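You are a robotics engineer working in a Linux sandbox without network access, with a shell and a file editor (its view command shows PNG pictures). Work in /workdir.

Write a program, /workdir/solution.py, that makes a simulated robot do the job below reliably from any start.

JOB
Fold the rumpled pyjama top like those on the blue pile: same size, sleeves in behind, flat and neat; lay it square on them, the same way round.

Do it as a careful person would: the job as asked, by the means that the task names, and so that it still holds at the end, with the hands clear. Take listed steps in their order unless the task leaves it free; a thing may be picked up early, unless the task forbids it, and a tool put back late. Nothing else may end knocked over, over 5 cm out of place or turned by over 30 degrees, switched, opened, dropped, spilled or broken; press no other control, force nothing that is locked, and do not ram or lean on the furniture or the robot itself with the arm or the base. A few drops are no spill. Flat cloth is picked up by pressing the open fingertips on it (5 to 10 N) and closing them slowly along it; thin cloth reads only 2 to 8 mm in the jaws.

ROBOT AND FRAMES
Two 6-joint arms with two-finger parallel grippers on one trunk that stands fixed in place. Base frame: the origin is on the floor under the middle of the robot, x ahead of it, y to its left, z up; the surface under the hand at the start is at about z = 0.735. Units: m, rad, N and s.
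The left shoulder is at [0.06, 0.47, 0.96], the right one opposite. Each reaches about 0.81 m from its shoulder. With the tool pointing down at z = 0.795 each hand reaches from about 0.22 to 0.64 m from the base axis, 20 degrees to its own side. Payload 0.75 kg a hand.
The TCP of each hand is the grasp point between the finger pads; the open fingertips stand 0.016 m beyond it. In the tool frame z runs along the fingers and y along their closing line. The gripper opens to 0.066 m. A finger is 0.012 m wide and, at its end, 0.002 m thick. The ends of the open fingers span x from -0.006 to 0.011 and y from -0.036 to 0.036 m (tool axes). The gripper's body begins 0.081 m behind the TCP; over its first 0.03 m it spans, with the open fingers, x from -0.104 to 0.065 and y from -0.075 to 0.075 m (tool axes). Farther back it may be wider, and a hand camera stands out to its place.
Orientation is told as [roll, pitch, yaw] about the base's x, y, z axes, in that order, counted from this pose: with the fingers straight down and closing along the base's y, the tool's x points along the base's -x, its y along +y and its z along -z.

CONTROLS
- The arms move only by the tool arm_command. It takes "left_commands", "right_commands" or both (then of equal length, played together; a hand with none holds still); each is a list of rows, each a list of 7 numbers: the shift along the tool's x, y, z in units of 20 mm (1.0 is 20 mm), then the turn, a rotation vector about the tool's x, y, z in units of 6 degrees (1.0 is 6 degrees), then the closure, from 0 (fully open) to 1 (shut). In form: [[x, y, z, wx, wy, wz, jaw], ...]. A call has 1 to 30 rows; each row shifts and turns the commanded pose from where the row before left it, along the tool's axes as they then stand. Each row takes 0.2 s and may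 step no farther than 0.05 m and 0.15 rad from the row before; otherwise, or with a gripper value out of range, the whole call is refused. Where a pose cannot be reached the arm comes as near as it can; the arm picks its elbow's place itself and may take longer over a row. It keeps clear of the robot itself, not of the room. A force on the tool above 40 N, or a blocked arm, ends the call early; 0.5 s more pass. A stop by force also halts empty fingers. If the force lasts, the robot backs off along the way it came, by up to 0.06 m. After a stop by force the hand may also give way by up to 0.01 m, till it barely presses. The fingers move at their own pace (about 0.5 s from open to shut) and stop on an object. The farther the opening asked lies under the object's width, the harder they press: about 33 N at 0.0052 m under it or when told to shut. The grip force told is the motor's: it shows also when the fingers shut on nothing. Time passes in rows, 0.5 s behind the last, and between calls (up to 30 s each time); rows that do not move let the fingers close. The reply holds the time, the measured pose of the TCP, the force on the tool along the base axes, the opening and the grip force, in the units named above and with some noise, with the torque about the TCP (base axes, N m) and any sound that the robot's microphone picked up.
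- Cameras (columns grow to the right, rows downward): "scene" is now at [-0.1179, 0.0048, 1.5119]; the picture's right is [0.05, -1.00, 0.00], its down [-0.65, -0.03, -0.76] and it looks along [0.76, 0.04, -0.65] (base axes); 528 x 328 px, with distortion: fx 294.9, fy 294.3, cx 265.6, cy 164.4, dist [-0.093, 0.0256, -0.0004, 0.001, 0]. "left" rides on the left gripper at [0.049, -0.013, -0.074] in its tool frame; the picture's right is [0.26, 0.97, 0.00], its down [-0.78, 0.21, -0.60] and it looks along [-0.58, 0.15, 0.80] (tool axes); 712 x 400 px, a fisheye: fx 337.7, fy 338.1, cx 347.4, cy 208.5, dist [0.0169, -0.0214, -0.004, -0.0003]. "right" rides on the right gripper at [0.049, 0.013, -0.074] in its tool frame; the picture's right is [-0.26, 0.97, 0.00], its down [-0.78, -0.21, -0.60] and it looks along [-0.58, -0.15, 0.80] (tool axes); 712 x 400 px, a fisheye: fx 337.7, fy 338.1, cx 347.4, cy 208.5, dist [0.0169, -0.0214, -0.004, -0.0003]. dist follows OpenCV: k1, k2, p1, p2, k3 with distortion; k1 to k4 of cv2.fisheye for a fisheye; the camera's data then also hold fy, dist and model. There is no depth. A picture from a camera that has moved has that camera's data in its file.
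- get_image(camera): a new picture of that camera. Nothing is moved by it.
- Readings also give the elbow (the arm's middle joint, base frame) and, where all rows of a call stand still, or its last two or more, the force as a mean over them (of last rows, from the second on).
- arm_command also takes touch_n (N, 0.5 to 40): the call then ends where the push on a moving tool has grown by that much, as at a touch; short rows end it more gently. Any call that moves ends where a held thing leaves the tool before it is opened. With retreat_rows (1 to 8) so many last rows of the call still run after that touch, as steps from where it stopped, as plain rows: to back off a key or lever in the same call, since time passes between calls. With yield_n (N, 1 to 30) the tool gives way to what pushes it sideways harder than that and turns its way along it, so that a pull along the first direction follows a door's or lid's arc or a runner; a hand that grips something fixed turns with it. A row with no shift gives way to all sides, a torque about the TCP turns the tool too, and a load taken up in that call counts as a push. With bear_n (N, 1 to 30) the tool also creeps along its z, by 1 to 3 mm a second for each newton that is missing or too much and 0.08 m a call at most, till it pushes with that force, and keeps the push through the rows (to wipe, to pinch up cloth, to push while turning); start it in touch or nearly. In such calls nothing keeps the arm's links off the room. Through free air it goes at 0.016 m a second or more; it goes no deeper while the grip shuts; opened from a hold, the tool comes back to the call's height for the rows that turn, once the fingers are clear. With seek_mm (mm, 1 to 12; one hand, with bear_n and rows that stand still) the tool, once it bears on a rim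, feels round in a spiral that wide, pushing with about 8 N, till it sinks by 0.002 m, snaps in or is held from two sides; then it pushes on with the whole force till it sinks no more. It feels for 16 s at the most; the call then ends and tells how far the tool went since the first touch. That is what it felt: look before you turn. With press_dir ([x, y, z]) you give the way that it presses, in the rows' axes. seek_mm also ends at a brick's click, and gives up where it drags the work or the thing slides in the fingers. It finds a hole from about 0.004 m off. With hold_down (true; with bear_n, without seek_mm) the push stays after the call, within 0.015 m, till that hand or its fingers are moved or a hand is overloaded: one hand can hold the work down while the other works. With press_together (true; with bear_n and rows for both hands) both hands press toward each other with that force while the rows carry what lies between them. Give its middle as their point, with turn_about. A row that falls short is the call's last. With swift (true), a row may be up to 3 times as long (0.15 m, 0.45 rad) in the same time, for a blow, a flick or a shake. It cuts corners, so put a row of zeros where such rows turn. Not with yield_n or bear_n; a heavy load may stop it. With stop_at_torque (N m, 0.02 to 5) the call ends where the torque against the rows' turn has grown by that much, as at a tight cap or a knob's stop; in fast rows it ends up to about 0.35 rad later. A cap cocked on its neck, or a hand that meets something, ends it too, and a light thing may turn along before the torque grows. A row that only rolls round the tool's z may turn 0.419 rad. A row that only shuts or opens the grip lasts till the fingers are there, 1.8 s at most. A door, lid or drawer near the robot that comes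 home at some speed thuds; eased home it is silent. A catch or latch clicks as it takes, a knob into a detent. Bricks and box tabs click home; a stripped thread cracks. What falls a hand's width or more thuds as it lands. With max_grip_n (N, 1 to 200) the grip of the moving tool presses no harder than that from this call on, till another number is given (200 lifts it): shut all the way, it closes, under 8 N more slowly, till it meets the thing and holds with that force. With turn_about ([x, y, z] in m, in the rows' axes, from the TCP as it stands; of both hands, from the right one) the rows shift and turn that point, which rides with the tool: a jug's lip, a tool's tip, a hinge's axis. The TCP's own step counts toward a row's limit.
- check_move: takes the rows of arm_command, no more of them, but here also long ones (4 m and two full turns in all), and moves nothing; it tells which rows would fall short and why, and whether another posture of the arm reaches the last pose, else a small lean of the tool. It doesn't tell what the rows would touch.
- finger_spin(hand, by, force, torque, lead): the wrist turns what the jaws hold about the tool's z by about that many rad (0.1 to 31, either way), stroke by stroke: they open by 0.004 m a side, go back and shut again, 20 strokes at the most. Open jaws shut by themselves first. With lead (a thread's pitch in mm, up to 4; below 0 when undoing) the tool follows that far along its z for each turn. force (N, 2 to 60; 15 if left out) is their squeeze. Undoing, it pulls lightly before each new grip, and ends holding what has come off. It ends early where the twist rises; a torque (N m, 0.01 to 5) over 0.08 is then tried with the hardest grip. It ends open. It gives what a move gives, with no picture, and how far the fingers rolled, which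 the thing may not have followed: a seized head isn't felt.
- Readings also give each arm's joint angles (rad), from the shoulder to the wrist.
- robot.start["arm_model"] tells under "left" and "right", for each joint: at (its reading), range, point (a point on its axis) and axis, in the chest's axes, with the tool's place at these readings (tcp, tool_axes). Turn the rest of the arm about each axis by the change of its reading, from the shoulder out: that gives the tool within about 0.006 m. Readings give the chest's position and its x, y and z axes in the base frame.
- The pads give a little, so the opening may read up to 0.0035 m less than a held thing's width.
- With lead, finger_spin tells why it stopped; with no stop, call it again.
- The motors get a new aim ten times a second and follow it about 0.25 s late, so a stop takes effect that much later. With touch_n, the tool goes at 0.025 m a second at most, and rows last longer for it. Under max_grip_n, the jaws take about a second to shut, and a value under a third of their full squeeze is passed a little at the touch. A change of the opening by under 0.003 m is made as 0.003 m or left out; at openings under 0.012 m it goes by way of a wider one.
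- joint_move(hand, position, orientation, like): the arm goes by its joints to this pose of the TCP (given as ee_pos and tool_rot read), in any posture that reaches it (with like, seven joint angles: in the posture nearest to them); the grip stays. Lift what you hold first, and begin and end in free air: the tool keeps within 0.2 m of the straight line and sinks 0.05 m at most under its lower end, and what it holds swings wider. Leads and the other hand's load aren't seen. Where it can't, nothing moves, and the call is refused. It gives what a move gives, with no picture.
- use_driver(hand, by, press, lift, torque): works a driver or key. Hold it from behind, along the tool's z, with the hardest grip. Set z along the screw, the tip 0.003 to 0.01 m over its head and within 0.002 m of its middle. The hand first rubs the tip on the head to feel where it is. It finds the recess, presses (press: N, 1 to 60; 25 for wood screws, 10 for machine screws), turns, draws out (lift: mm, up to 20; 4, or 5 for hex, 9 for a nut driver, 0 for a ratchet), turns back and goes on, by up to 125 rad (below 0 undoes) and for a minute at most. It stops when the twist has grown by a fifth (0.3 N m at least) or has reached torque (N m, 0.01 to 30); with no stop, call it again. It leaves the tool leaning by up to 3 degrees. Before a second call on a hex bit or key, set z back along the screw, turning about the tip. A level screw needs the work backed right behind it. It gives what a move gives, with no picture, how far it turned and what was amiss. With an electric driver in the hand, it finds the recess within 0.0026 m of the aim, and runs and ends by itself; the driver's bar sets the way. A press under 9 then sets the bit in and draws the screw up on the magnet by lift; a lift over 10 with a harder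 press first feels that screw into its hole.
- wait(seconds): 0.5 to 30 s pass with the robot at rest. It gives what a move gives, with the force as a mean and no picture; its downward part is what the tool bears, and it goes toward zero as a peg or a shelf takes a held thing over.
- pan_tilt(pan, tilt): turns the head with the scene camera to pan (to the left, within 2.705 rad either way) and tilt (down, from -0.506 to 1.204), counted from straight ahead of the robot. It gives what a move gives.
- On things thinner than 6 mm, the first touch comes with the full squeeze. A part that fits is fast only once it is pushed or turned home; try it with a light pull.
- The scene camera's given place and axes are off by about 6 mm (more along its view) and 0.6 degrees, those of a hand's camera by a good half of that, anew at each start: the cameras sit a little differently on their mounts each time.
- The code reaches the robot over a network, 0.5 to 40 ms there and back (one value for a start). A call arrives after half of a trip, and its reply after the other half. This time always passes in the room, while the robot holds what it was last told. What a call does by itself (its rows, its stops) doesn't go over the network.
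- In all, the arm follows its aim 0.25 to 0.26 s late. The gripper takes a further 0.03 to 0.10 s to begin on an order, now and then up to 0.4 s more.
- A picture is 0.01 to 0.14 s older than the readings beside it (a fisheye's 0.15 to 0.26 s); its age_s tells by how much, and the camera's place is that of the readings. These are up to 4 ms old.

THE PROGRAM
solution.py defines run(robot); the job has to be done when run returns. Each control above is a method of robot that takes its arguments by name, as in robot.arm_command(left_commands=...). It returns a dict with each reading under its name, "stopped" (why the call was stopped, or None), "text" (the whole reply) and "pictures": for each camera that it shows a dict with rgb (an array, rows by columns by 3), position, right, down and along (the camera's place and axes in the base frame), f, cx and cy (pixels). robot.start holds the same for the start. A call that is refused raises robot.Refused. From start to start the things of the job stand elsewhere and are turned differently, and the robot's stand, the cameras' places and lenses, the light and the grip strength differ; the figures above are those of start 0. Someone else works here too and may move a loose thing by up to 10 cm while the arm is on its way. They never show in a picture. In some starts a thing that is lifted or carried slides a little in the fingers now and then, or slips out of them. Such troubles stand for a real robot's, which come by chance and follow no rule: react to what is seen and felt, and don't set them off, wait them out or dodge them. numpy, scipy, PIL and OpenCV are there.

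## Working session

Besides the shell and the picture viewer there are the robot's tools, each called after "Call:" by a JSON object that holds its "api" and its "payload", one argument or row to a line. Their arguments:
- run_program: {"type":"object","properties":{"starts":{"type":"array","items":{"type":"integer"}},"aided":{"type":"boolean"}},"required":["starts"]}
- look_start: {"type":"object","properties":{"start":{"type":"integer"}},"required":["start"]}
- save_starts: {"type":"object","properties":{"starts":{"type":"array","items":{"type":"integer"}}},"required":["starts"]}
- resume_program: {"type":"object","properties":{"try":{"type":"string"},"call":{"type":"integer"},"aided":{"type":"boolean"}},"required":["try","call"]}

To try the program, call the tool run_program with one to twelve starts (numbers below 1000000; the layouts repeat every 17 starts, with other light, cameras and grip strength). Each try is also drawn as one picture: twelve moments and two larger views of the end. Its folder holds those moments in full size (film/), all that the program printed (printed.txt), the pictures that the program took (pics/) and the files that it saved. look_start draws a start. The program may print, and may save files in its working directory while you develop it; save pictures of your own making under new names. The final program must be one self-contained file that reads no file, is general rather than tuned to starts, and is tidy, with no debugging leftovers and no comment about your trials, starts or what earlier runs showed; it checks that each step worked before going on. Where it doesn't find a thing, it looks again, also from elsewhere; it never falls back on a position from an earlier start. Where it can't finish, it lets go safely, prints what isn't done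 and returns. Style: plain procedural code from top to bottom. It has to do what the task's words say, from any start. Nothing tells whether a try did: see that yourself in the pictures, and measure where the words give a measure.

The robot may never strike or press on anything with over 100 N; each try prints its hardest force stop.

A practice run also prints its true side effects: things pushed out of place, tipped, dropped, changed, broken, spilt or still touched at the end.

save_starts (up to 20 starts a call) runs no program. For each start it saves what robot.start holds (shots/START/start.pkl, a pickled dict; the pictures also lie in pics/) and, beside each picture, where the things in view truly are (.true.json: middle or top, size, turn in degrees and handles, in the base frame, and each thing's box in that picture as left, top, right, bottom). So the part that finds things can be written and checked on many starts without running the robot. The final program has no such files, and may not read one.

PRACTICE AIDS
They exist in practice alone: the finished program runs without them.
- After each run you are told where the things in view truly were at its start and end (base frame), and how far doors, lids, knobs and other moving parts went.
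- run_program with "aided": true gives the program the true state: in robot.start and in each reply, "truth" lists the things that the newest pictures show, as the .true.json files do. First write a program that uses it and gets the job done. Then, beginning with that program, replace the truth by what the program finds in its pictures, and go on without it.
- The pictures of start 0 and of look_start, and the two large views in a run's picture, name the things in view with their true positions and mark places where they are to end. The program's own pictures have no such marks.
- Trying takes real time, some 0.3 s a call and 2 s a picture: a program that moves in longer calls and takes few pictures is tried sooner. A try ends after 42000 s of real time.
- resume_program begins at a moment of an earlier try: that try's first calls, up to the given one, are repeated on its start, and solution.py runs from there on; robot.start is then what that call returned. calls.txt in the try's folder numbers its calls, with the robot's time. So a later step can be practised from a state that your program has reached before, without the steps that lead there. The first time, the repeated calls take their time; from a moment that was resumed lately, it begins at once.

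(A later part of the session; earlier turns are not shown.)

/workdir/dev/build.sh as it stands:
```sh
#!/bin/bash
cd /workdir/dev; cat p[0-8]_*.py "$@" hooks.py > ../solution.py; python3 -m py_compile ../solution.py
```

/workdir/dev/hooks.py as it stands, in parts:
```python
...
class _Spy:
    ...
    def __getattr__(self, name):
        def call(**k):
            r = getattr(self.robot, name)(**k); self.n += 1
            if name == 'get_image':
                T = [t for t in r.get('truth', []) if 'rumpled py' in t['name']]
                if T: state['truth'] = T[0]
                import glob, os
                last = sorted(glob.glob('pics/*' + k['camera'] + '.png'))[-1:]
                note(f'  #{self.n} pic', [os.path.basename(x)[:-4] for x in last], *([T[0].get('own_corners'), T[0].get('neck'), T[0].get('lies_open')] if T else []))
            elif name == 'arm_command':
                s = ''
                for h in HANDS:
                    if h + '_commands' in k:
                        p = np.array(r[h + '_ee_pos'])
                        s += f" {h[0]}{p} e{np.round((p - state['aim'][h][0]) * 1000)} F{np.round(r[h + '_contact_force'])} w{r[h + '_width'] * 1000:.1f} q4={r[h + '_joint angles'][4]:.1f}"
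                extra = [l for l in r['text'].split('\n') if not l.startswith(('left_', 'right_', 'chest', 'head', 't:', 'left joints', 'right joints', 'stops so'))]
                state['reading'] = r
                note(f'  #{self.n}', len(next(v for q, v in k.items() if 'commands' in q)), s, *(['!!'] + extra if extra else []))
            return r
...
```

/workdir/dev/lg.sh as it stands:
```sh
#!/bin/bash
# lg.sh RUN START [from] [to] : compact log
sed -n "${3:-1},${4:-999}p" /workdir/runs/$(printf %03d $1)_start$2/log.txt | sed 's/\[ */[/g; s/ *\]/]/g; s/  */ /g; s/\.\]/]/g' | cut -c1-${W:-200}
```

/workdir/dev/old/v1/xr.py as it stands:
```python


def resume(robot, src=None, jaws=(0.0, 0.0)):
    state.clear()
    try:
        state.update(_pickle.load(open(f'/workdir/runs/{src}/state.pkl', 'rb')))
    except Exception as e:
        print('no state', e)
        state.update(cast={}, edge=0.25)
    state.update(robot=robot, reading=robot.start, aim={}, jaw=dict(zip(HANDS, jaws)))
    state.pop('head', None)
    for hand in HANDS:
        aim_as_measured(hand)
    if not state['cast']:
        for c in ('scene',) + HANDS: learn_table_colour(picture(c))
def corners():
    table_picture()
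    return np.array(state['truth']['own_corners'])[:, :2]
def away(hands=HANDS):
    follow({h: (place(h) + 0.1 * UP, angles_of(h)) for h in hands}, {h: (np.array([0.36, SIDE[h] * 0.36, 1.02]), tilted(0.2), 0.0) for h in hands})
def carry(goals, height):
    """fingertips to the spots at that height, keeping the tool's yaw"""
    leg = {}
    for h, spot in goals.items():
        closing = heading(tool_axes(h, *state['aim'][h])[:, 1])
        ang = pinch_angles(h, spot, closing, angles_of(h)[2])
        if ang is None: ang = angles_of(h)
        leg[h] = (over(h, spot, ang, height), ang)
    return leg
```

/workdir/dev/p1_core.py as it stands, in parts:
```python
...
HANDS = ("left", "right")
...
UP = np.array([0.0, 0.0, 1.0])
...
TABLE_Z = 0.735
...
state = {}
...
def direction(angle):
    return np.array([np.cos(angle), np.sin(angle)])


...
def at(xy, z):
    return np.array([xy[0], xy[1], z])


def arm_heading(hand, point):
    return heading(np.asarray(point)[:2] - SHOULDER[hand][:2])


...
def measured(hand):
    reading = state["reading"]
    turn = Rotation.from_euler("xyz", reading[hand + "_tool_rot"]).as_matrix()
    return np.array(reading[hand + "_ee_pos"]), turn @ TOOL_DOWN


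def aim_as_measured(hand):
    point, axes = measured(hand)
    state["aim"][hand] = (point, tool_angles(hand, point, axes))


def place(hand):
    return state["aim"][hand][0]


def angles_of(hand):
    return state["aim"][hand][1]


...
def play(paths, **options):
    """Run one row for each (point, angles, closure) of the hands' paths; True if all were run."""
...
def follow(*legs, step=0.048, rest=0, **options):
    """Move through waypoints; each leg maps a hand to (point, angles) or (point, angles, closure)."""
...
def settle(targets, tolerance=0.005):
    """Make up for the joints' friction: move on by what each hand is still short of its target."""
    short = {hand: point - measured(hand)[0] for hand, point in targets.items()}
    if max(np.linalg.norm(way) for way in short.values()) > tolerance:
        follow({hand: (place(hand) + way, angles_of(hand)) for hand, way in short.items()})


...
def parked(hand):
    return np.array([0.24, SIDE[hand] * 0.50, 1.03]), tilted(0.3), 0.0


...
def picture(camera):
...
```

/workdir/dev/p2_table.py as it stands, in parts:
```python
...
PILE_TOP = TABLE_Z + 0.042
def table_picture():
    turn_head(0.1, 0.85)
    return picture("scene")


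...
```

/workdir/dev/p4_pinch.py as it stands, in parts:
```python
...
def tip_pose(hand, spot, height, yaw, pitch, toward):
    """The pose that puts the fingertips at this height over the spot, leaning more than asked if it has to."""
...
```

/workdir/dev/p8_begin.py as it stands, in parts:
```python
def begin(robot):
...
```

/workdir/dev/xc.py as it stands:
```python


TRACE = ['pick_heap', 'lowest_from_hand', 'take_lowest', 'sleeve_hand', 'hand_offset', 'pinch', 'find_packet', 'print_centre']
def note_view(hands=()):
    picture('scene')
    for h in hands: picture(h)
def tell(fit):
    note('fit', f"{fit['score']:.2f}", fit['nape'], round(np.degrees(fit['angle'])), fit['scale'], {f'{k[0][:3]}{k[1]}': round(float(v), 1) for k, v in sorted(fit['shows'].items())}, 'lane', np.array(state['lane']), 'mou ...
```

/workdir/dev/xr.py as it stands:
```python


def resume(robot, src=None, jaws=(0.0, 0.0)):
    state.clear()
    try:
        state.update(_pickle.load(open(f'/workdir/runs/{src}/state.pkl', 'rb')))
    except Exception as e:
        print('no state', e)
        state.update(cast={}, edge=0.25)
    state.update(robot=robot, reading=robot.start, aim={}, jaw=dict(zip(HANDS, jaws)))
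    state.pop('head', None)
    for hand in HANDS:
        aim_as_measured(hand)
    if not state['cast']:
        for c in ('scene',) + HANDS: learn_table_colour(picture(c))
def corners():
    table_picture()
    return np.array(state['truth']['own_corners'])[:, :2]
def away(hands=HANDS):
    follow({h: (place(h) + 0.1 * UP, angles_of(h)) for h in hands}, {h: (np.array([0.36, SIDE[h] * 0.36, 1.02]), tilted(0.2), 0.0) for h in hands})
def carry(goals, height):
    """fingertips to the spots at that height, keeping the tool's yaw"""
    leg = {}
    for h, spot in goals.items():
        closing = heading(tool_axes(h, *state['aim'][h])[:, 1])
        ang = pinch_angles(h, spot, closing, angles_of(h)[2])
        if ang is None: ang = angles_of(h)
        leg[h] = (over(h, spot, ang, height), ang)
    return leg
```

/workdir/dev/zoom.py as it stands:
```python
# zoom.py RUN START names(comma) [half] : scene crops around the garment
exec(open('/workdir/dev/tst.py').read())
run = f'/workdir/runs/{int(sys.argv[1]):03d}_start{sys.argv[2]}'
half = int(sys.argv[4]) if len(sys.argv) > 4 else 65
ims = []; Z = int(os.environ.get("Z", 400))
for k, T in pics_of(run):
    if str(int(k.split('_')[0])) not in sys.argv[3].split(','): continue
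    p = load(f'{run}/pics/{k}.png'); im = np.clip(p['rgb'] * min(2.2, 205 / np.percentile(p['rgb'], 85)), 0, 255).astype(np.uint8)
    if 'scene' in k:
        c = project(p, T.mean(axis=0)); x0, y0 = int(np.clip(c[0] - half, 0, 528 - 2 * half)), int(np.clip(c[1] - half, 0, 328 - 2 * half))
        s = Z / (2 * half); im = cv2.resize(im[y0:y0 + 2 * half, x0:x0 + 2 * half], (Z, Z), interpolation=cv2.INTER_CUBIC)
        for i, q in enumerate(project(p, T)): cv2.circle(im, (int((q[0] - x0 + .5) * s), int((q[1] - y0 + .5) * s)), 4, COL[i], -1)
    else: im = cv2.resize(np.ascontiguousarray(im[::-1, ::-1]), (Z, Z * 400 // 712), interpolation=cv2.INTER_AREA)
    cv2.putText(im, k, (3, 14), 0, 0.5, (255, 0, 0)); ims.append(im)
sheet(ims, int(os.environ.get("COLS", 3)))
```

View /workdir/pics/a.png

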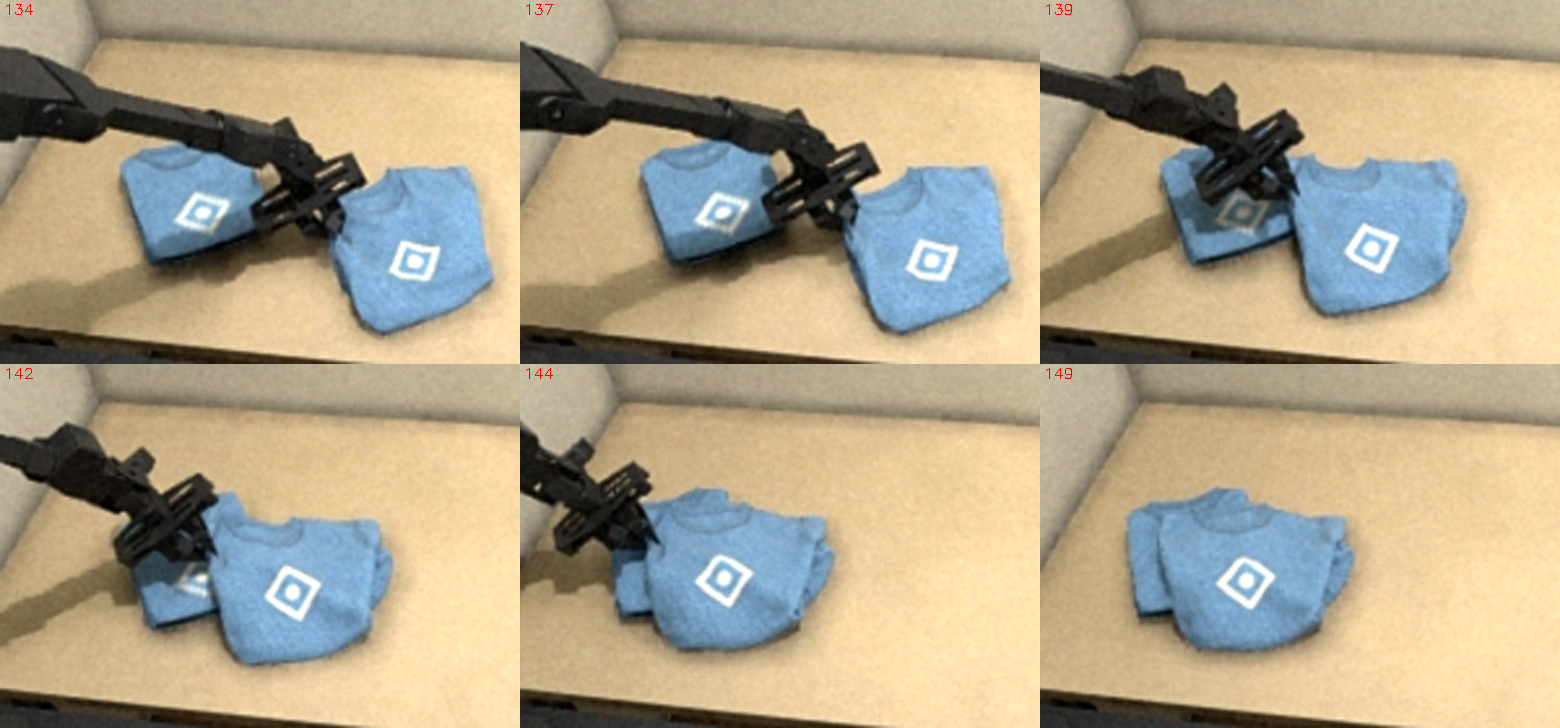

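```bash
cd /workdir/dev; ./lg.sh 16 10 | grep -E "pic|pinch" | cut -c1-120 | tail -22; ls ../runs/016_start10/pics | grep png | tr '\n' ' '; ls ../runs/017_start10/pics | grep png | tr '\n' ' '
```

```text
 107.3 70 #20 pic ['083_right'] [[0.438, 0.182, 0.737], [0.23, 0.176, 0.725], [0.217, -0.145, 0.65], [0.371, -0.155, 0.7
 107.3 70 < hand_offset (right, {pic:<pic>, mask:<(380, 581)>, print:<(380, 581)>, hidden:<(380, 581)>, z:0.738}, [0.31 
 107.3 70 #21 pic ['084_left'] [[0.438, 0.182, 0.737], [0.23, 0.176, 0.725], [0.217, -0.145, 0.65], [0.371, -0.155, 0.73
 107.3 70 < hand_offset (left, {pic:<pic>, mask:<(380, 581)>, print:<(380, 581)>, hidden:<(380, 581)>, z:0.738}, [0.306 
 111.1 85 < pinch ({right:{spot:[0.312 -0.209], yaw:1.577, pitch:0.000}, left:{spot:[0.308 0.156], yaw:-1.564, pitch:0.0
 113.5 98 #25 pic ['089_scene'] [[0.434, 0.185, 0.737], [0.434, 0.177, 0.849], [0.43, -0.162, 0.754], [0.36, -0.152, 0.7
 116.0 116 #27 pic ['091_scene'] [[0.429, 0.188, 0.737], [0.34, 0.18, 0.736], [0.448, -0.153, 0.74], [0.357, -0.15, 0.73
 116.0 117 #28 pic ['092_left'] [[0.429, 0.188, 0.737], [0.34, 0.18, 0.736], [0.448, -0.153, 0.74], [0.357, -0.15, 0.736
 116.0 118 #29 pic ['093_right'] [[0.429, 0.188, 0.737], [0.34, 0.18, 0.736], [0.448, -0.153, 0.74], [0.357, -0.15, 0.73
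 121.8 134 #33 pic ['097_scene'] [[0.428, 0.188, 0.737], [0.323, 0.176, 0.737], [0.447, -0.151, 0.74], [0.357, -0.148, 0
 126.8 138 #35 pic ['099_left'] [[0.428, 0.188, 0.737], [0.323, 0.176, 0.737], [0.447, -0.151, 0.74], [0.357, -0.148, 0.
 126.8 138 < hand_offset (left, {pic:<pic>, mask:<(380, 581)>, print:<(380, 581)>, hidden:<(380, 581)>, z:0.738}, [0.487
 126.8 138 #36 pic ['100_right'] [[0.428, 0.188, 0.737], [0.323, 0.176, 0.737], [0.447, -0.151, 0.74], [0.357, -0.148, 0
 126.8 138 < hand_offset (right, {pic:<pic>, mask:<(380, 581)>, print:<(380, 581)>, hidden:<(380, 581)>, z:0.738}, [0.32
 130.2 156 < pinch ({left:{spot:[0.475 -0.017], yaw:-1.533, pitch:0.450}, right:{spot:[0.335 -0.014], yaw:1.608, pitch:0
 132.1 170 #40 pic ['105_scene'] [[0.413, 0.045, 0.737], [0.288, -0.001, 0.736], [0.425, -0.091, 0.751], [0.389, -0.052,
 133.2 177 #42 pic ['107_scene'] [[0.456, -0.02, 0.783], [0.296, -0.058, 0.814], [0.359, -0.067, 0.8], [0.515, -0.074, 0
 137.3 210 #44 pic ['109_scene'] [[0.485, 0.096, 0.801], [0.569, 0.035, 0.801], [0.593, 0.071, 0.82], [0.485, 0.19, 0.80
 140.2 234 #46 pic ['111_scene'] [[0.401, 0.059, 0.737], [0.491, 0.001, 0.741], [0.482, 0.038, 0.736], [0.386, 0.159, 0.
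 140.2 235 #47 pic ['112_left'] [[0.401, 0.059, 0.737], [0.491, 0.001, 0.741], [0.482, 0.038, 0.736], [0.386, 0.159, 0.7
 140.2 236 #48 pic ['113_right'] [[0.401, 0.059, 0.737], [0.491, 0.001, 0.741], [0.482, 0.038, 0.736], [0.386, 0.159, 0.
 149.6 259 #52 pic ['118_scene'] [[0.401, 0.059, 0.737], [0.491, 0.001, 0.741], [0.482, 0.038, 0.736], [0.384, 0.158, 0.
063_scene.png 066_right.png 067_left.png 072_scene.png 074_scene.png 075_left.png 076_right.png 081_scene.png 083_right.png 084_left.png 089_scene.png 091_scene.png 092_left.png 093_right.png 097_scene.png 099_left.png 100_right.png 105_scene.png 107_scene.png 109_scene.png 111_scene.png 112_left.png 113_right.png 118_scene.png 102_scene.png 104_left.png 105_right.png 111_scene.png 113_scene.png 115_scene.png 117_scene.png 118_left.png 119_right.png 123_scene.png 
```

```bash
cd /workdir/dev; Z=390 COLS=4 python3 zoom.py 16 10 89,97,105,107,109,111,118 62; cp ../pics/a.png ../pics/b.png; Z=390 COLS=4 python3 zoom.py 17 10 111,113,115,123 62; python3 -c "
from PIL import Image
a=Image.open('/workdir/pics/b.png');b=Image.open('/workdir/pics/a.png')
c=Image.new('RGB',(a.width,a.height+b.height));c.paste(a,(0,0));c.paste(b,(0,a.height));c.save('/workdir/pics/a.png')"
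```

```text
(780, 1560, 3)
(390, 1560, 3)
```

View /workdir/pics/a.png

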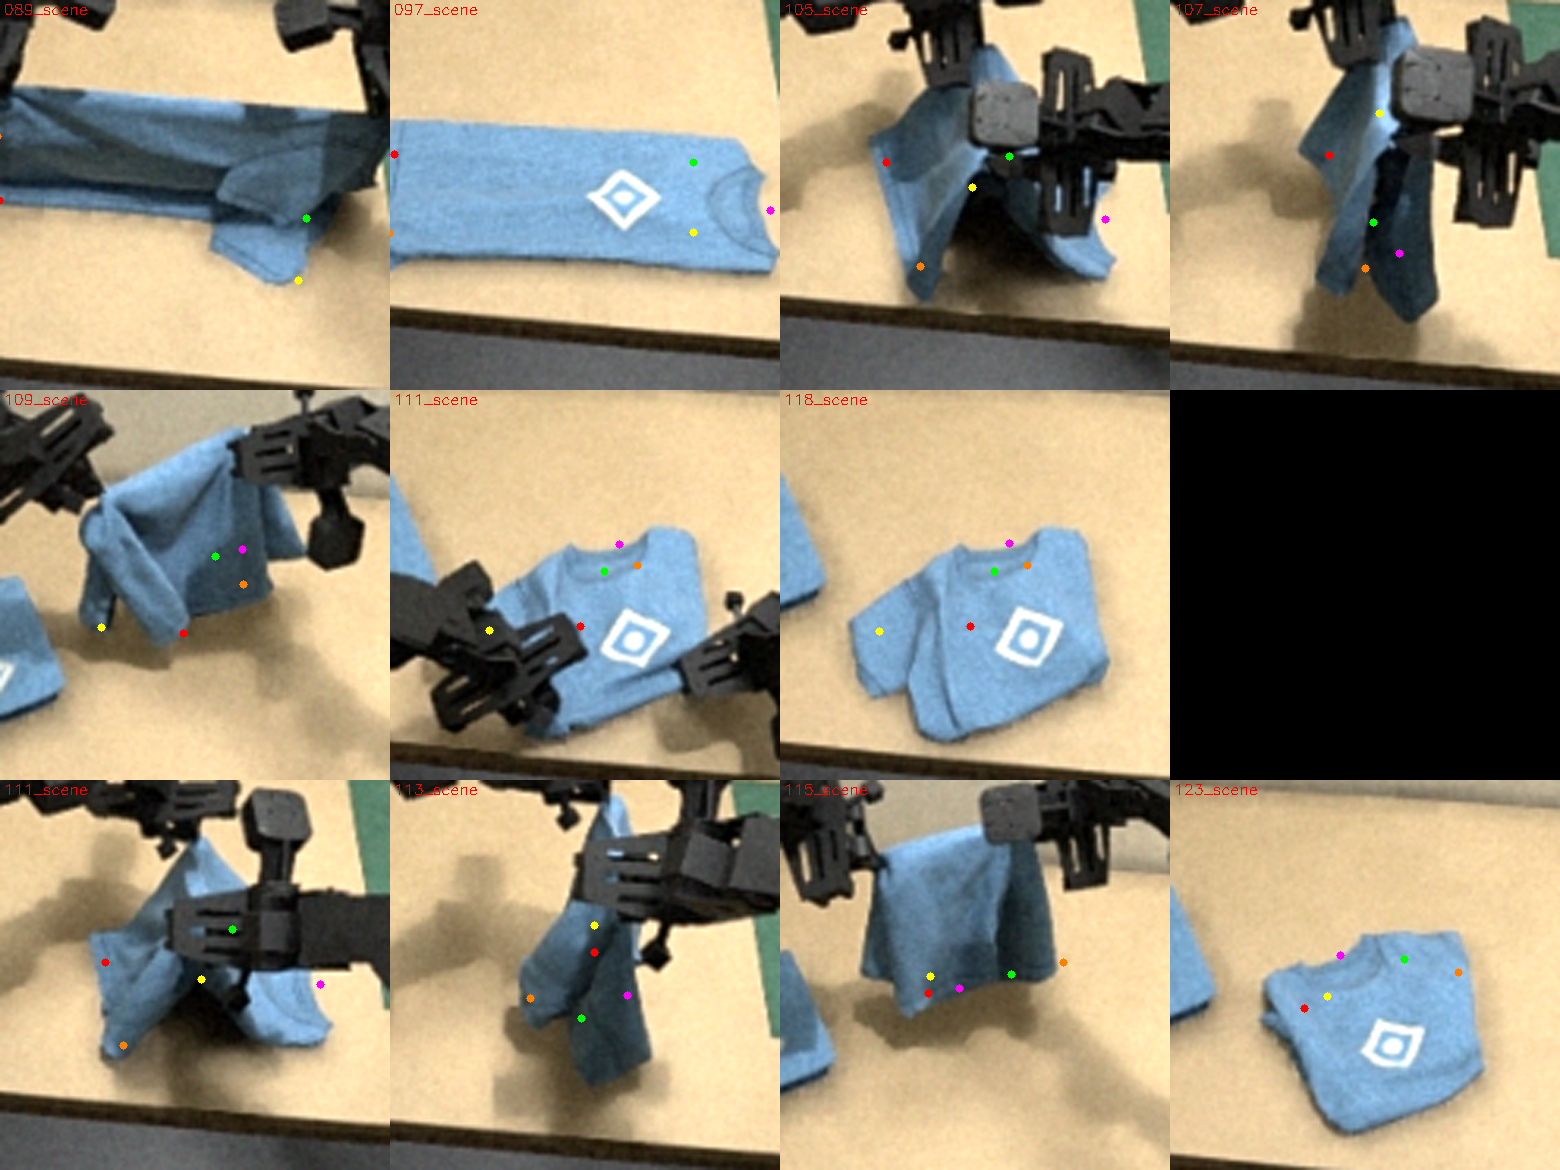

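```bash
cd /workdir/dev; ./lg.sh 14 10 | grep -E "pic|< (pinch|turn|fold)" | cut -c1-170 | sed -n 18,40p; cat ../runs/014_start10/calls.txt | sed -n 55,76p | cut -c1-120
```

```text
 80.5 817 #47 pic ['056_scene'] [[0.561, 0.192, 0.737], [0.306, 0.181, 0.75], [0.382, -0.097, 0.746], [0.616, -0.136, 0.736]] [0.363, -0.2, 0.737] 0.81
 85.4 821 #49 pic ['058_right'] [[0.561, 0.192, 0.737], [0.306, 0.181, 0.75], [0.382, -0.097, 0.746], [0.616, -0.136, 0.736]] [0.363, -0.2, 0.737] 0.81
 85.4 821 < hand_offset (right, {pic:<pic>, mask:<(380, 581)>, print:<(380, 581)>, hidden:<(380, 581)>, z:0.738}, [0.475 -0.161]) -> [0.007 -0.014]
 85.4 822 #50 pic ['059_left'] [[0.561, 0.192, 0.737], [0.306, 0.181, 0.75], [0.382, -0.097, 0.746], [0.616, -0.136, 0.736]] [0.363, -0.2, 0.737] 0.81
 85.4 822 < hand_offset (left, {pic:<pic>, mask:<(380, 581)>, print:<(380, 581)>, hidden:<(380, 581)>, z:0.738}, [0.517 0.188]) -> [-0.001 -0.011]
 89.9 860 < pinch ({right:{spot:[0.482 -0.172], yaw:1.450, pitch:0.000}, left:{spot:[0.517 0.173], yaw:-1.692, pitch:0.000}}, {pic:<pic>, mask:<(380, 581)>, print:<(38 ->
 93.0 901 #54 pic ['065_scene'] [[0.531, 0.202, 1.148], [0.524, 0.2, 0.924], [0.504, -0.122, 0.846], [0.57, -0.146, 1.066]] [0.538, -0.207, 1.087] 0.16
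 99.6 975 < turn_over ({pic:<pic>, mask:<(380, 581)>, print:<(380, 581)>, hidden:<(380, 581)>, z:0.738}, {nape:[0.382 -0.191], angle:4.591, scale:[0.935 0.976], score:0.6
 103.1 977 #59 pic ['071_scene'] [[0.318, 0.204, 0.741], [0.526, 0.212, 0.737], [0.607, -0.122, 0.737], [0.402, -0.145, 0.741]] [0.374, -0.21, 0.737] 0.78
 108.0 982 #61 pic ['073_right'] [[0.318, 0.204, 0.741], [0.526, 0.212, 0.737], [0.607, -0.122, 0.737], [0.402, -0.145, 0.741]] [0.374, -0.21, 0.737] 0.78
 108.0 982 < hand_offset (right, {pic:<pic>, mask:<(380, 581)>, print:<(380, 581)>, hidden:<(380, 581)>, z:0.738}, [0.596 -0.094]) -> [-0.004 -0]
 108.0 982 #62 pic ['074_left'] [[0.318, 0.204, 0.741], [0.526, 0.212, 0.737], [0.607, -0.122, 0.737], [0.402, -0.145, 0.741]] [0.374, -0.21, 0.737] 0.78
 108.0 982 < hand_offset (left, {pic:<pic>, mask:<(380, 581)>, print:<(380, 581)>, hidden:<(380, 581)>, z:0.738}, [0.519 0.191]) -> [0.002 -0.001]
 111.5 1016 < pinch ({right:{spot:[0.587 -0.087], yaw:1.396, pitch:0.620}, left:{spot:[0.513 0.192], yaw:-1.546, pitch:0.000}}, {pic:<pic>, mask:<(380, 581)>, print:<(38 
 115.8 1092 #67 pic ['081_scene'] [[0.321, 0.212, 0.742], [0.49, 0.21, 0.752], [0.395, -0.099, 0.774], [0.409, -0.14, 0.74]] [0.383, -0.206, 0.737] 0.58
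 115.8 1093 #68 pic ['082_left'] [[0.321, 0.212, 0.742], [0.49, 0.21, 0.752], [0.395, -0.099, 0.774], [0.409, -0.14, 0.74]] [0.383, -0.206, 0.737] 0.58
 115.8 1094 #69 pic ['083_right'] [[0.321, 0.212, 0.742], [0.49, 0.21, 0.752], [0.395, -0.099, 0.774], [0.409, -0.14, 0.74]] [0.383, -0.206, 0.737] 0.58
 118.9 1126 < fold_side ({pic:<pic>, mask:<(380, 581)>, print:<(380, 581)>, hidden:<(380, 581)>, z:0.738}, {nape:[0.419 -0.204], angle:4.737, scale:[0.876 0.975], score:0
 122.2 1128 #73 pic ['088_scene'] [[0.315, 0.212, 0.742], [0.49, 0.204, 0.742], [0.338, -0.1, 0.766], [0.377, -0.145, 0.74]] [0.346, -0.21, 0.737] 0.59
 125.7 1131 #75 pic ['090_left'] [[0.315, 0.212, 0.742], [0.49, 0.204, 0.742], [0.338, -0.1, 0.766], [0.377, -0.145, 0.74]] [0.346, -0.21, 0.737] 0.59
 125.7 1132 < hand_offset (left, {pic:<pic>, mask:<(380, 581)>, print:<(380, 581)>, hidden:<(380, 581)>, z:0.738}, [0.383 0.183]) -> [-0. 0.009]
 129.7 1165 < pinch ({left:{spot:[0.383 0.173], yaw:-0.087, pitch:0.000}}, {pic:<pic>, mask:<(380, 581)>, print:<(380, 581)>, hidden:<(380, 581)>, z:0.738}, 0.036, [-0.08
 131.2 1183 #79 pic ['095_scene'] [[0.299, 0.23, 0.759], [0.499, 0.218, 0.743], [0.341, -0.081, 0.766], [0.38, -0.126, 0.74]] [0.35, -0.191, 0.737] 0.58
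55 97.0 s arm_command
56 98.5 s arm_command
57 99.6 s arm_command
58 103.1 s arm_command
59 103.1 s get_image
60 108.0 s arm_command
61 108.0 s get_image
62 108.1 s get_image
63 109.1 s arm_command
64 111.5 s arm_command
65 115.0 s arm_command
66 115.8 s arm_command
67 115.8 s get_image
68 115.8 s get_image
69 115.8 s get_image
70 117.1 s arm_command
71 118.9 s arm_command
72 122.2 s arm_command
73 122.2 s get_image
74 125.7 s arm_command
75 125.7 s get_image
76 126.8 s arm_command
```

```bash
cd /workdir/dev; Z=500 COLS=3 python3 zoom.py 14 10 56,71,81,88,95,82 85
```

```text
(1000, 1500, 3)
```

View /workdir/pics/a.png

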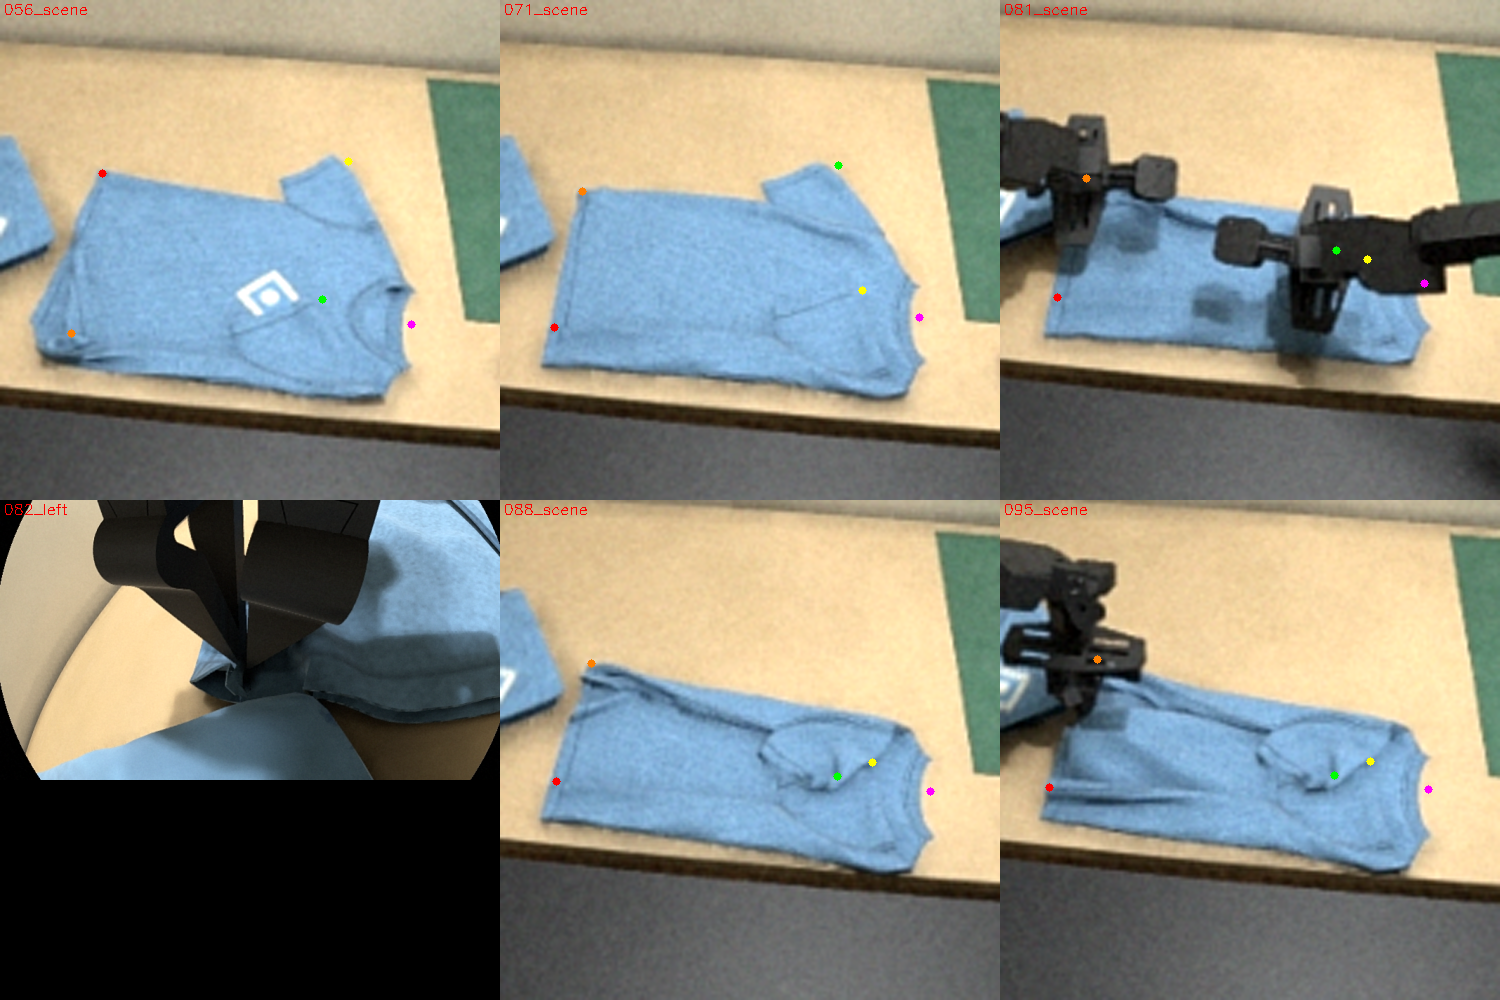

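```bash
cd /workdir/dev
python3 - <<'E'
s=open('hooks.py').read()
s=s.replace("""                import glob, os
""","""                P = [t for t in r.get('truth', []) if t['name'].startswith('folded py')]
                if P: state['true_pile'] = P
                import glob, os
""")
s=s.replace("""T[0].get('lies_open')] if T else []))""","""T[0].get('lies_open')] if T else []), *(['pile'] + [(*t['centre'], t['yaw'] + 90) for t in P] if k['camera'] == 'scene' else []))""")
open('hooks.py','w').write(s)
E
cat > x7.py <<'E'
def true_pile():
    follow({'left': (place('left') + 0.1 * UP, angles_of('left'))}, {'left': parked('left')})
    table_picture()
    t = state['true_pile'][0]
    return np.array(t['centre'][:2]), np.radians(t['yaw'] + 90)
def press_drag(spot, yaw, shift, turn, force):
    top = PILE_TOP - TABLE_Z
    pose = lambda s, h, y: tip_pose('left', s, h, y, 0.0, y)
    follow({'left': (*pose(spot, top + 0.1, yaw), 0.0)}, {'left': pose(spot, top + 0.015, yaw)})
    n = int(max(np.linalg.norm(shift) / 0.015, abs(turn) / 0.06)) + 1
    path = [(*pose(spot, top + 0.015, yaw), 0.0)] * 6 + [(*pose(spot + shift * k / n, top + 0.015, yaw + turn * k / n), 0.0) for k in range(1, n + 1)]
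    play({'left': path}, bear_n=force, press_dir=[float(v) for v in -measured('left')[1][2]])
    picture('scene'); picture('left')
    aim_as_measured('left')
def push(spot, course, way, turn, pitch):
    pose = lambda s, h, y: tip_pose('left', s, h, y if np.cos(y - arm_heading('left', s)) > -0.3 else y - np.pi * np.sign(y), pitch, y if pitch > 0 else arm_heading('left', s))
    start = spot - 0.03 * direction(course)
    follow({'left': (*pose(start, 0.14, course), 0.0)}, {'left': pose(start, 0.02, course)}, rest=1)
    settle({'left': pose(start, 0.012, course)[0]})
    picture('left')
    off = place('left') - pose(start, 0.012, course)[0]
    legs = [pose(spot, 0.012, course)]
    p = spot
    for k in range(1, 5):
        p = p + way / 4 * direction(course + turn * (k - 0.5) / 4)
        legs.append(pose(p, 0.012, course + turn * k / 4))
    follow(*[{'left': (q + off, a)} for q, a in legs], step=0.02)
    picture('scene'); picture('left')
    follow({'left': (place('left') - at(0.02 * direction(course + turn), 0), angles_of('left'))})
def run(robot):
    begin(robot)
    follow({h: parked(h) for h in HANDS})
    c, a = true_pile()
    if c[0] < 0.525:
        press_drag(c, a, np.array([-0.06, -0.06]), 0.0, 4.0); c, a = true_pile()
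        press_drag(c, a, np.zeros(2), 0.45, 4.0); c, a = true_pile()
        push(c - 0.0945 * direction(a + np.pi / 2), a + np.pi / 2, 0.06, 0.0, 0.15); c, a = true_pile()
    elif c[0] < 0.55:
        press_drag(c, a, np.array([-0.1, -0.05]), -0.4, 8.0); c, a = true_pile()
        push(c - 0.1145 * direction(a), a, 0.12, 0.4, 0.4); c, a = true_pile()
    else:
        push(c + 0.1145 * direction(a), a + np.pi, 0.12, -0.3, 0.0); c, a = true_pile()
        press_drag(c - 0.06 * direction(a + np.pi / 2), a, np.array([-0.03, -0.06]), 0.0, 4.0); c, a = true_pile()
E
./build.sh xr.py xc.py x7.py && echo ok
```

```text
ok
```

Call:
{"api": "run_program", "payload": {
  "starts": [9,1,14],
  "aided": true
}}

```text
start 9: the program ran to its end; ended at 37 s after 25 calls; force stops 0; side effects: none; picture: runs/020_start9/film.png
truly, at the start (base frame, m): rumpled pyjama top middle [0.492, -0.029, 0.757], its own corners (two of the hem, then the upper outer ends) [[0.437, -0.039, 0.738], [0.498, -0.025, 0.737], [0.509, -0.098, 0.736], [0.478, 0.093, 0.737]], the middle of its top edge [0.545, -0.007, 0.737], 22% lying open; slatted drainer middle [0.32, -0.355, 0.744], turned 0.0 degrees; folded pyjama top middle [0.516, 0.431, 0.766], turned -103.0 degrees; folded pyjama top middle [0.525, 0.43, 0.745], turned -105.0 degrees; pink soap middle [0.32, -0.47, 0.747], turned 0.0 degrees
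truly, at the end (base frame, m): rumpled pyjama top middle [0.492, -0.029, 0.757], its own corners (two of the hem, then the upper outer ends) [[0.437, -0.039, 0.738], [0.498, -0.025, 0.737], [0.509, -0.098, 0.736], [0.478, 0.093, 0.737]], the middle of its top edge [0.545, -0.007, 0.737], 22% lying open; pink soap middle [0.32, -0.47, 0.747], turned 0.0 degrees; soap dish middle [0.32, -0.595, 0.75], turned 0.0 degrees; slatted drainer middle [0.32, -0.355, 0.744], turned 0.0 degrees; folded pyjama top middle [0.464, 0.45, 0.766], turned -102.0 degrees; soap lid middle [0.32, -0.72, 0.759], turned 0.0 degrees; folded pyjama top middle [0.476, 0.432, 0.745], turned -100.0 degrees

start 1: the program ran to its end; ended at 23 s after 19 calls; force stops 0; side effects: pj pile was pushed out of place; picture: runs/020_start1/film.png
truly, at the start (base frame, m): rumpled pyjama top middle [0.464, 0.088, 0.757], its own corners (two of the hem, then the upper outer ends) [[0.418, 0.057, 0.738], [0.467, 0.095, 0.737], [0.507, 0.032, 0.736], [0.402, 0.195, 0.737]], the middle of its top edge [0.504, 0.13, 0.737], 22% lying open; slatted drainer middle [0.32, -0.355, 0.744], turned 0.0 degrees; folded pyjama top middle [0.54, 0.405, 0.766], turned -94.0 degrees; folded pyjama top middle [0.55, 0.404, 0.745], turned -97.0 degrees; pink soap middle [0.32, -0.47, 0.747], turned 0.0 degrees
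truly, at the end (base frame, m): rumpled pyjama top middle [0.464, 0.088, 0.757], its own corners (two of the hem, then the upper outer ends) [[0.418, 0.057, 0.738], [0.467, 0.095, 0.737], [0.507, 0.032, 0.736], [0.402, 0.195, 0.737]], the middle of its top edge [0.504, 0.13, 0.737], 22% lying open; pink soap middle [0.32, -0.47, 0.747], turned 0.0 degrees; soap dish middle [0.32, -0.595, 0.75], turned 0.0 degrees; slatted drainer middle [0.32, -0.355, 0.744], turned 0.0 degrees; soap lid middle [0.32, -0.72, 0.759], turned 0.0 degrees

start 14: the program ran to its end; ended at 24 s after 19 calls; force stops 0; side effects: pj pile was pushed out of place; picture: runs/020_start14/film.png
truly, at the start (base frame, m): rumpled pyjama top middle [0.478, -0.007, 0.757], its own corners (two of the hem, then the upper outer ends) [[0.424, -0.022, 0.738], [0.483, -0.002, 0.737], [0.5, -0.074, 0.736], [0.454, 0.114, 0.737]], the middle of its top edge [0.529, 0.019, 0.737], 22% lying open; slatted drainer middle [0.32, -0.355, 0.744], turned 0.0 degrees; folded pyjama top middle [0.562, 0.396, 0.766], turned -83.0 degrees; folded pyjama top middle [0.574, 0.405, 0.745], turned -86.0 degrees; pink soap middle [0.32, -0.47, 0.747], turned 0.0 degrees
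truly, at the end (base frame, m): rumpled pyjama top middle [0.478, -0.007, 0.757], its own corners (two of the hem, then the upper outer ends) [[0.424, -0.022, 0.738], [0.483, -0.002, 0.737], [0.5, -0.074, 0.736], [0.454, 0.114, 0.737]], the middle of its top edge [0.529, 0.019, 0.737], 22% lying open; pink soap middle [0.32, -0.47, 0.747], turned 0.0 degrees; soap dish middle [0.32, -0.595, 0.75], turned 0.0 degrees; slatted drainer middle [0.32, -0.355, 0.744], turned 0.0 degrees; folded pyjama top middle [0.422, 0.399, 0.766], turned -90.0 degrees; folded pyjama top middle [0.434, 0.403, 0.745], turned -93.0 degrees; soap lid middle [0.32, -0.72, 0.759], turned 0.0 degrees
```

```bash
cd /workdir/dev; for s in 9 1 14; do echo == $s; W=420 ./lg.sh 20 $s | sed -E 's/\[\[.*\]\] \[[^]]*\] 0\.22//' | cut -c1-170; done
```

```text
== 9
 2.4 2 #1 9 l[0.24 0.499 1.03] e[0. -1. -0] F[6. 0. 5] w66.0 q4=0.0 r[0.242 -0.498 1.029] e[2. 2. -1] F[8. -1. 4] w66.0 q4=0.0
 4.1 3 #2 6 l[0.239 0.499 1.03] e[-1. -1. 0] F[7. 2. 6] w66.0 q4=0.0
 5.4 4 #4 pic ['005_scene']  pile (0.516, 0.431, 0.766, -13.0) (0.525, 0.43, 0.745, -15.0)
 7.7 5 #5 9 l[0.522 0.429 0.813] e[3. -1. 5] F[2. -1. 4] w66.0 q4=0.0
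 10.7 9 #6 12 l[0.467 0.372 0.787] e[8. 2. -21] F[14. 1. 7] w65.6 q4=0.0
 10.7 9 #7 pic ['009_scene']  pile (0.471, 0.384, 0.763, -12.0) (0.481, 0.383, 0.745, -15.0)
 10.7 10 #8 pic ['010_left'] 
 13.4 13 #9 10 l[0.239 0.499 1.028] e[-1. -1. -2] F[9. 0. 3] w66.0 q4=0.0
 13.4 13 #10 pic ['012_scene']  pile (0.467, 0.384, 0.766, -13.0) (0.478, 0.383, 0.745, -16.0)
 15.7 15 #11 9 l[0.465 0.379 0.81] e[-5. -4. 2] F[2. 0. 5] w66.0 q4=0.0
 19.0 19 #12 14 l[0.465 0.379 0.788] e[-5. -6. -20] F[-7. 2. 8] w66.0 q4=0.0
 19.0 20 #13 pic ['016_scene']  pile (0.474, 0.383, 0.764, -10.0) (0.484, 0.381, 0.745, -12.0)
 19.0 20 #14 pic ['017_left'] 
 21.6 23 #15 10 l[0.241 0.498 1.025] e[1. -2. -5] F[8. 0. 3] w66.0 q4=-0.0
 21.6 23 #16 pic ['019_scene']  pile (0.471, 0.384, 0.766, -10.0) (0.481, 0.382, 0.745, -13.0)
 26.0 26 #17 19 l[0.449 0.257 0.768] e[1. 1. -2] F[2. -1. 5] w66.0 q4=-0.2
 26.7 27 #18 1 l[0.449 0.257 0.763] e[1. 1. -2] F[2. -1. 4] w66.0 q4=-0.2
 26.7 28 #19 pic ['023_left'] 
 32.9 35 #20 28 l[0.459 0.343 0.753] e[-6. -6. -12] F[10. -9. -3] w66.0 q4=-0.2
 32.9 36 #21 pic ['026_scene']  pile (0.477, 0.431, 0.745, -10.0) (0.464, 0.45, 0.766, -12.0)
 32.9 36 #22 pic ['027_left'] 
 33.8 37 #23 1 l[0.455 0.334 0.753] e[-6. 4. -12] F[-4. 4. -1] w66.0 q4=-0.2
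 36.9 39 #24 13 l[0.24 0.496 1.024] e[1. -4. -6] F[7. 1. 2] w66.0 q4=-0.0
 36.9 40 #25 pic ['030_scene']  pile (0.464, 0.45, 0.766, -12.0) (0.476, 0.432, 0.745, -10.0)
== 1
 2.4 2 #1 9 l[0.242 0.499 1.029] e[2. -1. -1] F[8. 1. 6] w66.1 q4=0.0 r[0.241 -0.499 1.029] e[1. 1. -1] F[8. -0. 4] w66.1 q4=0.0
 4.2 3 #2 6 l[0.242 0.5 1.03] e[2. 0. 0] F[7. 1. 6] w66.1 q4=0.0
 5.3 4 #4 pic ['005_scene']  pile (0.54, 0.405, 0.766, -4.0) (0.55, 0.404, 0.745, -7.0)
 7.9 6 #5 10 l[0.546 0.403 0.815] e[4. -2. 7] F[5. -0. 4] w66.1 q4=0.0
 11.2 10 #6 14 l[0.456 0.353 0.786] e[14. -1. -22] F[16. -1. 13] w65.2 q4=0.0
 11.2 11 #7 pic ['009_scene']  pile (0.459, 0.357, 0.762, -24.0) (0.47, 0.362, 0.745, -27.0)
 11.2 11 #8 pic ['010_left'] 
 13.9 15 #9 10 l[0.242 0.5 1.028] e[2. -0. -2] F[7. 1. 4] w66.1 q4=-0.0
 13.9 15 #10 pic ['012_scene']  pile (0.451, 0.356, 0.766, -26.0) (0.461, 0.36, 0.745, -28.0)
 16.3 16 #11 9 l[0.306 0.423 0.768] e[-14. 3. -3] F[-8. 2. 6] w66.1 q4=0.5
 17.0 17 #12 1 l[0.321 0.421 0.763] e[-14. 3. -4] F[-9. 2. 4] w66.1 q4=0.5
 17.0 18 #13 pic ['015_left'] 
 19.6 22 #14 10 l[0.459 0.374 0.756] e[-16. 0. -10] F[-10. 3. 4] w66.1 q4=-0.2
 19.6 22 #15 pic ['018_scene']  pile (0.579, 0.328, 0.745, -9.0) (0.575, 0.329, 0.766, -7.0)
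 19.6 23 #16 pic ['019_left'] 
 20.4 24 #17 1 l[0.445 0.375 0.751] e[-10. 0. -15] F[13. -2. -4] w65.8 q4=-0.3
 23.0 26 #18 10 l[0.24 0.501 1.021] e[-0. 1. -9] F[1. -1. -8] w66.1 q4=0.0
 23.0 26 #19 pic ['022_scene']  pile
== 14
 2.2 1 #1 8 l[0.243 0.5 1.029] e[3. 0. -1] F[8. 0. 4] w66.0 q4=0.0 r[0.24 -0.498 1.028] e[-0. 2. -2] F[8. -1. 5] w66.0 q4=0.0
 4.0 3 #2 6 l[0.239 0.498 1.03] e[-1. -2. 0] F[6. 3. 5] w66.0 q4=0.0
 5.2 4 #4 pic ['005_scene']  pile (0.562, 0.396, 0.766, 7.0) (0.574, 0.405, 0.745, 4.0)
 8.8 6 #5 15 l[0.702 0.415 0.77] e[-1. 0. -1] F[-24. 2. 4] w66.0 q4=0.0
 9.6 7 #6 1 l[0.702 0.415 0.764] e[-2. 0. -0] F[-24. 2. 4] w66.0 q4=0.0
 9.6 8 #7 pic ['008_left'] 
 12.2 12 #8 10 l[0.562 0.411 0.756] e[2. -2. -8] F[18. -2. -2] w66.0 q4=0.0
 12.2 12 #9 pic ['011_scene']  pile (0.438, 0.408, 0.745, -2.0) (0.425, 0.404, 0.766, 1.0)
 12.2 13 #10 pic ['012_left'] 
 13.0 14 #11 1 l[0.579 0.408 0.767] e[-0. -1. 3] F[-17. 3. 3] w66.0 q4=0.0
 16.0 15 #12 12 l[0.244 0.499 1.028] e[4. -1. -2] F[8. -1. 4] w66.0 q4=0.0
 16.0 16 #13 pic ['015_scene']  pile (0.424, 0.404, 0.766, 1.0) (0.437, 0.408, 0.745, -2.0)
 18.2 17 #14 8 l[0.431 0.343 0.815] e[4. -1. 7] F[2. -1. 5] w66.0 q4=0.0
 20.9 19 #15 11 l[0.403 0.284 0.793] e[5. -0. -15] F[2. 0. 6] w66.0 q4=0.0
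 20.9 20 #16 pic ['018_scene']  pile (0.422, 0.399, 0.766, 1.0) (0.435, 0.403, 0.745, -3.0)
 20.9 20 #17 pic ['019_left'] 
 23.5 23 #18 10 l[0.24 0.495 1.028] e[0. -5. -2] F[7. 1. 1] w66.0 q4=-0.0
 23.5 23 #19 pic ['021_scene']  pile (0.422, 0.399, 0.766, 0.0) (0.434, 0.403, 0.745, -3.0)
```

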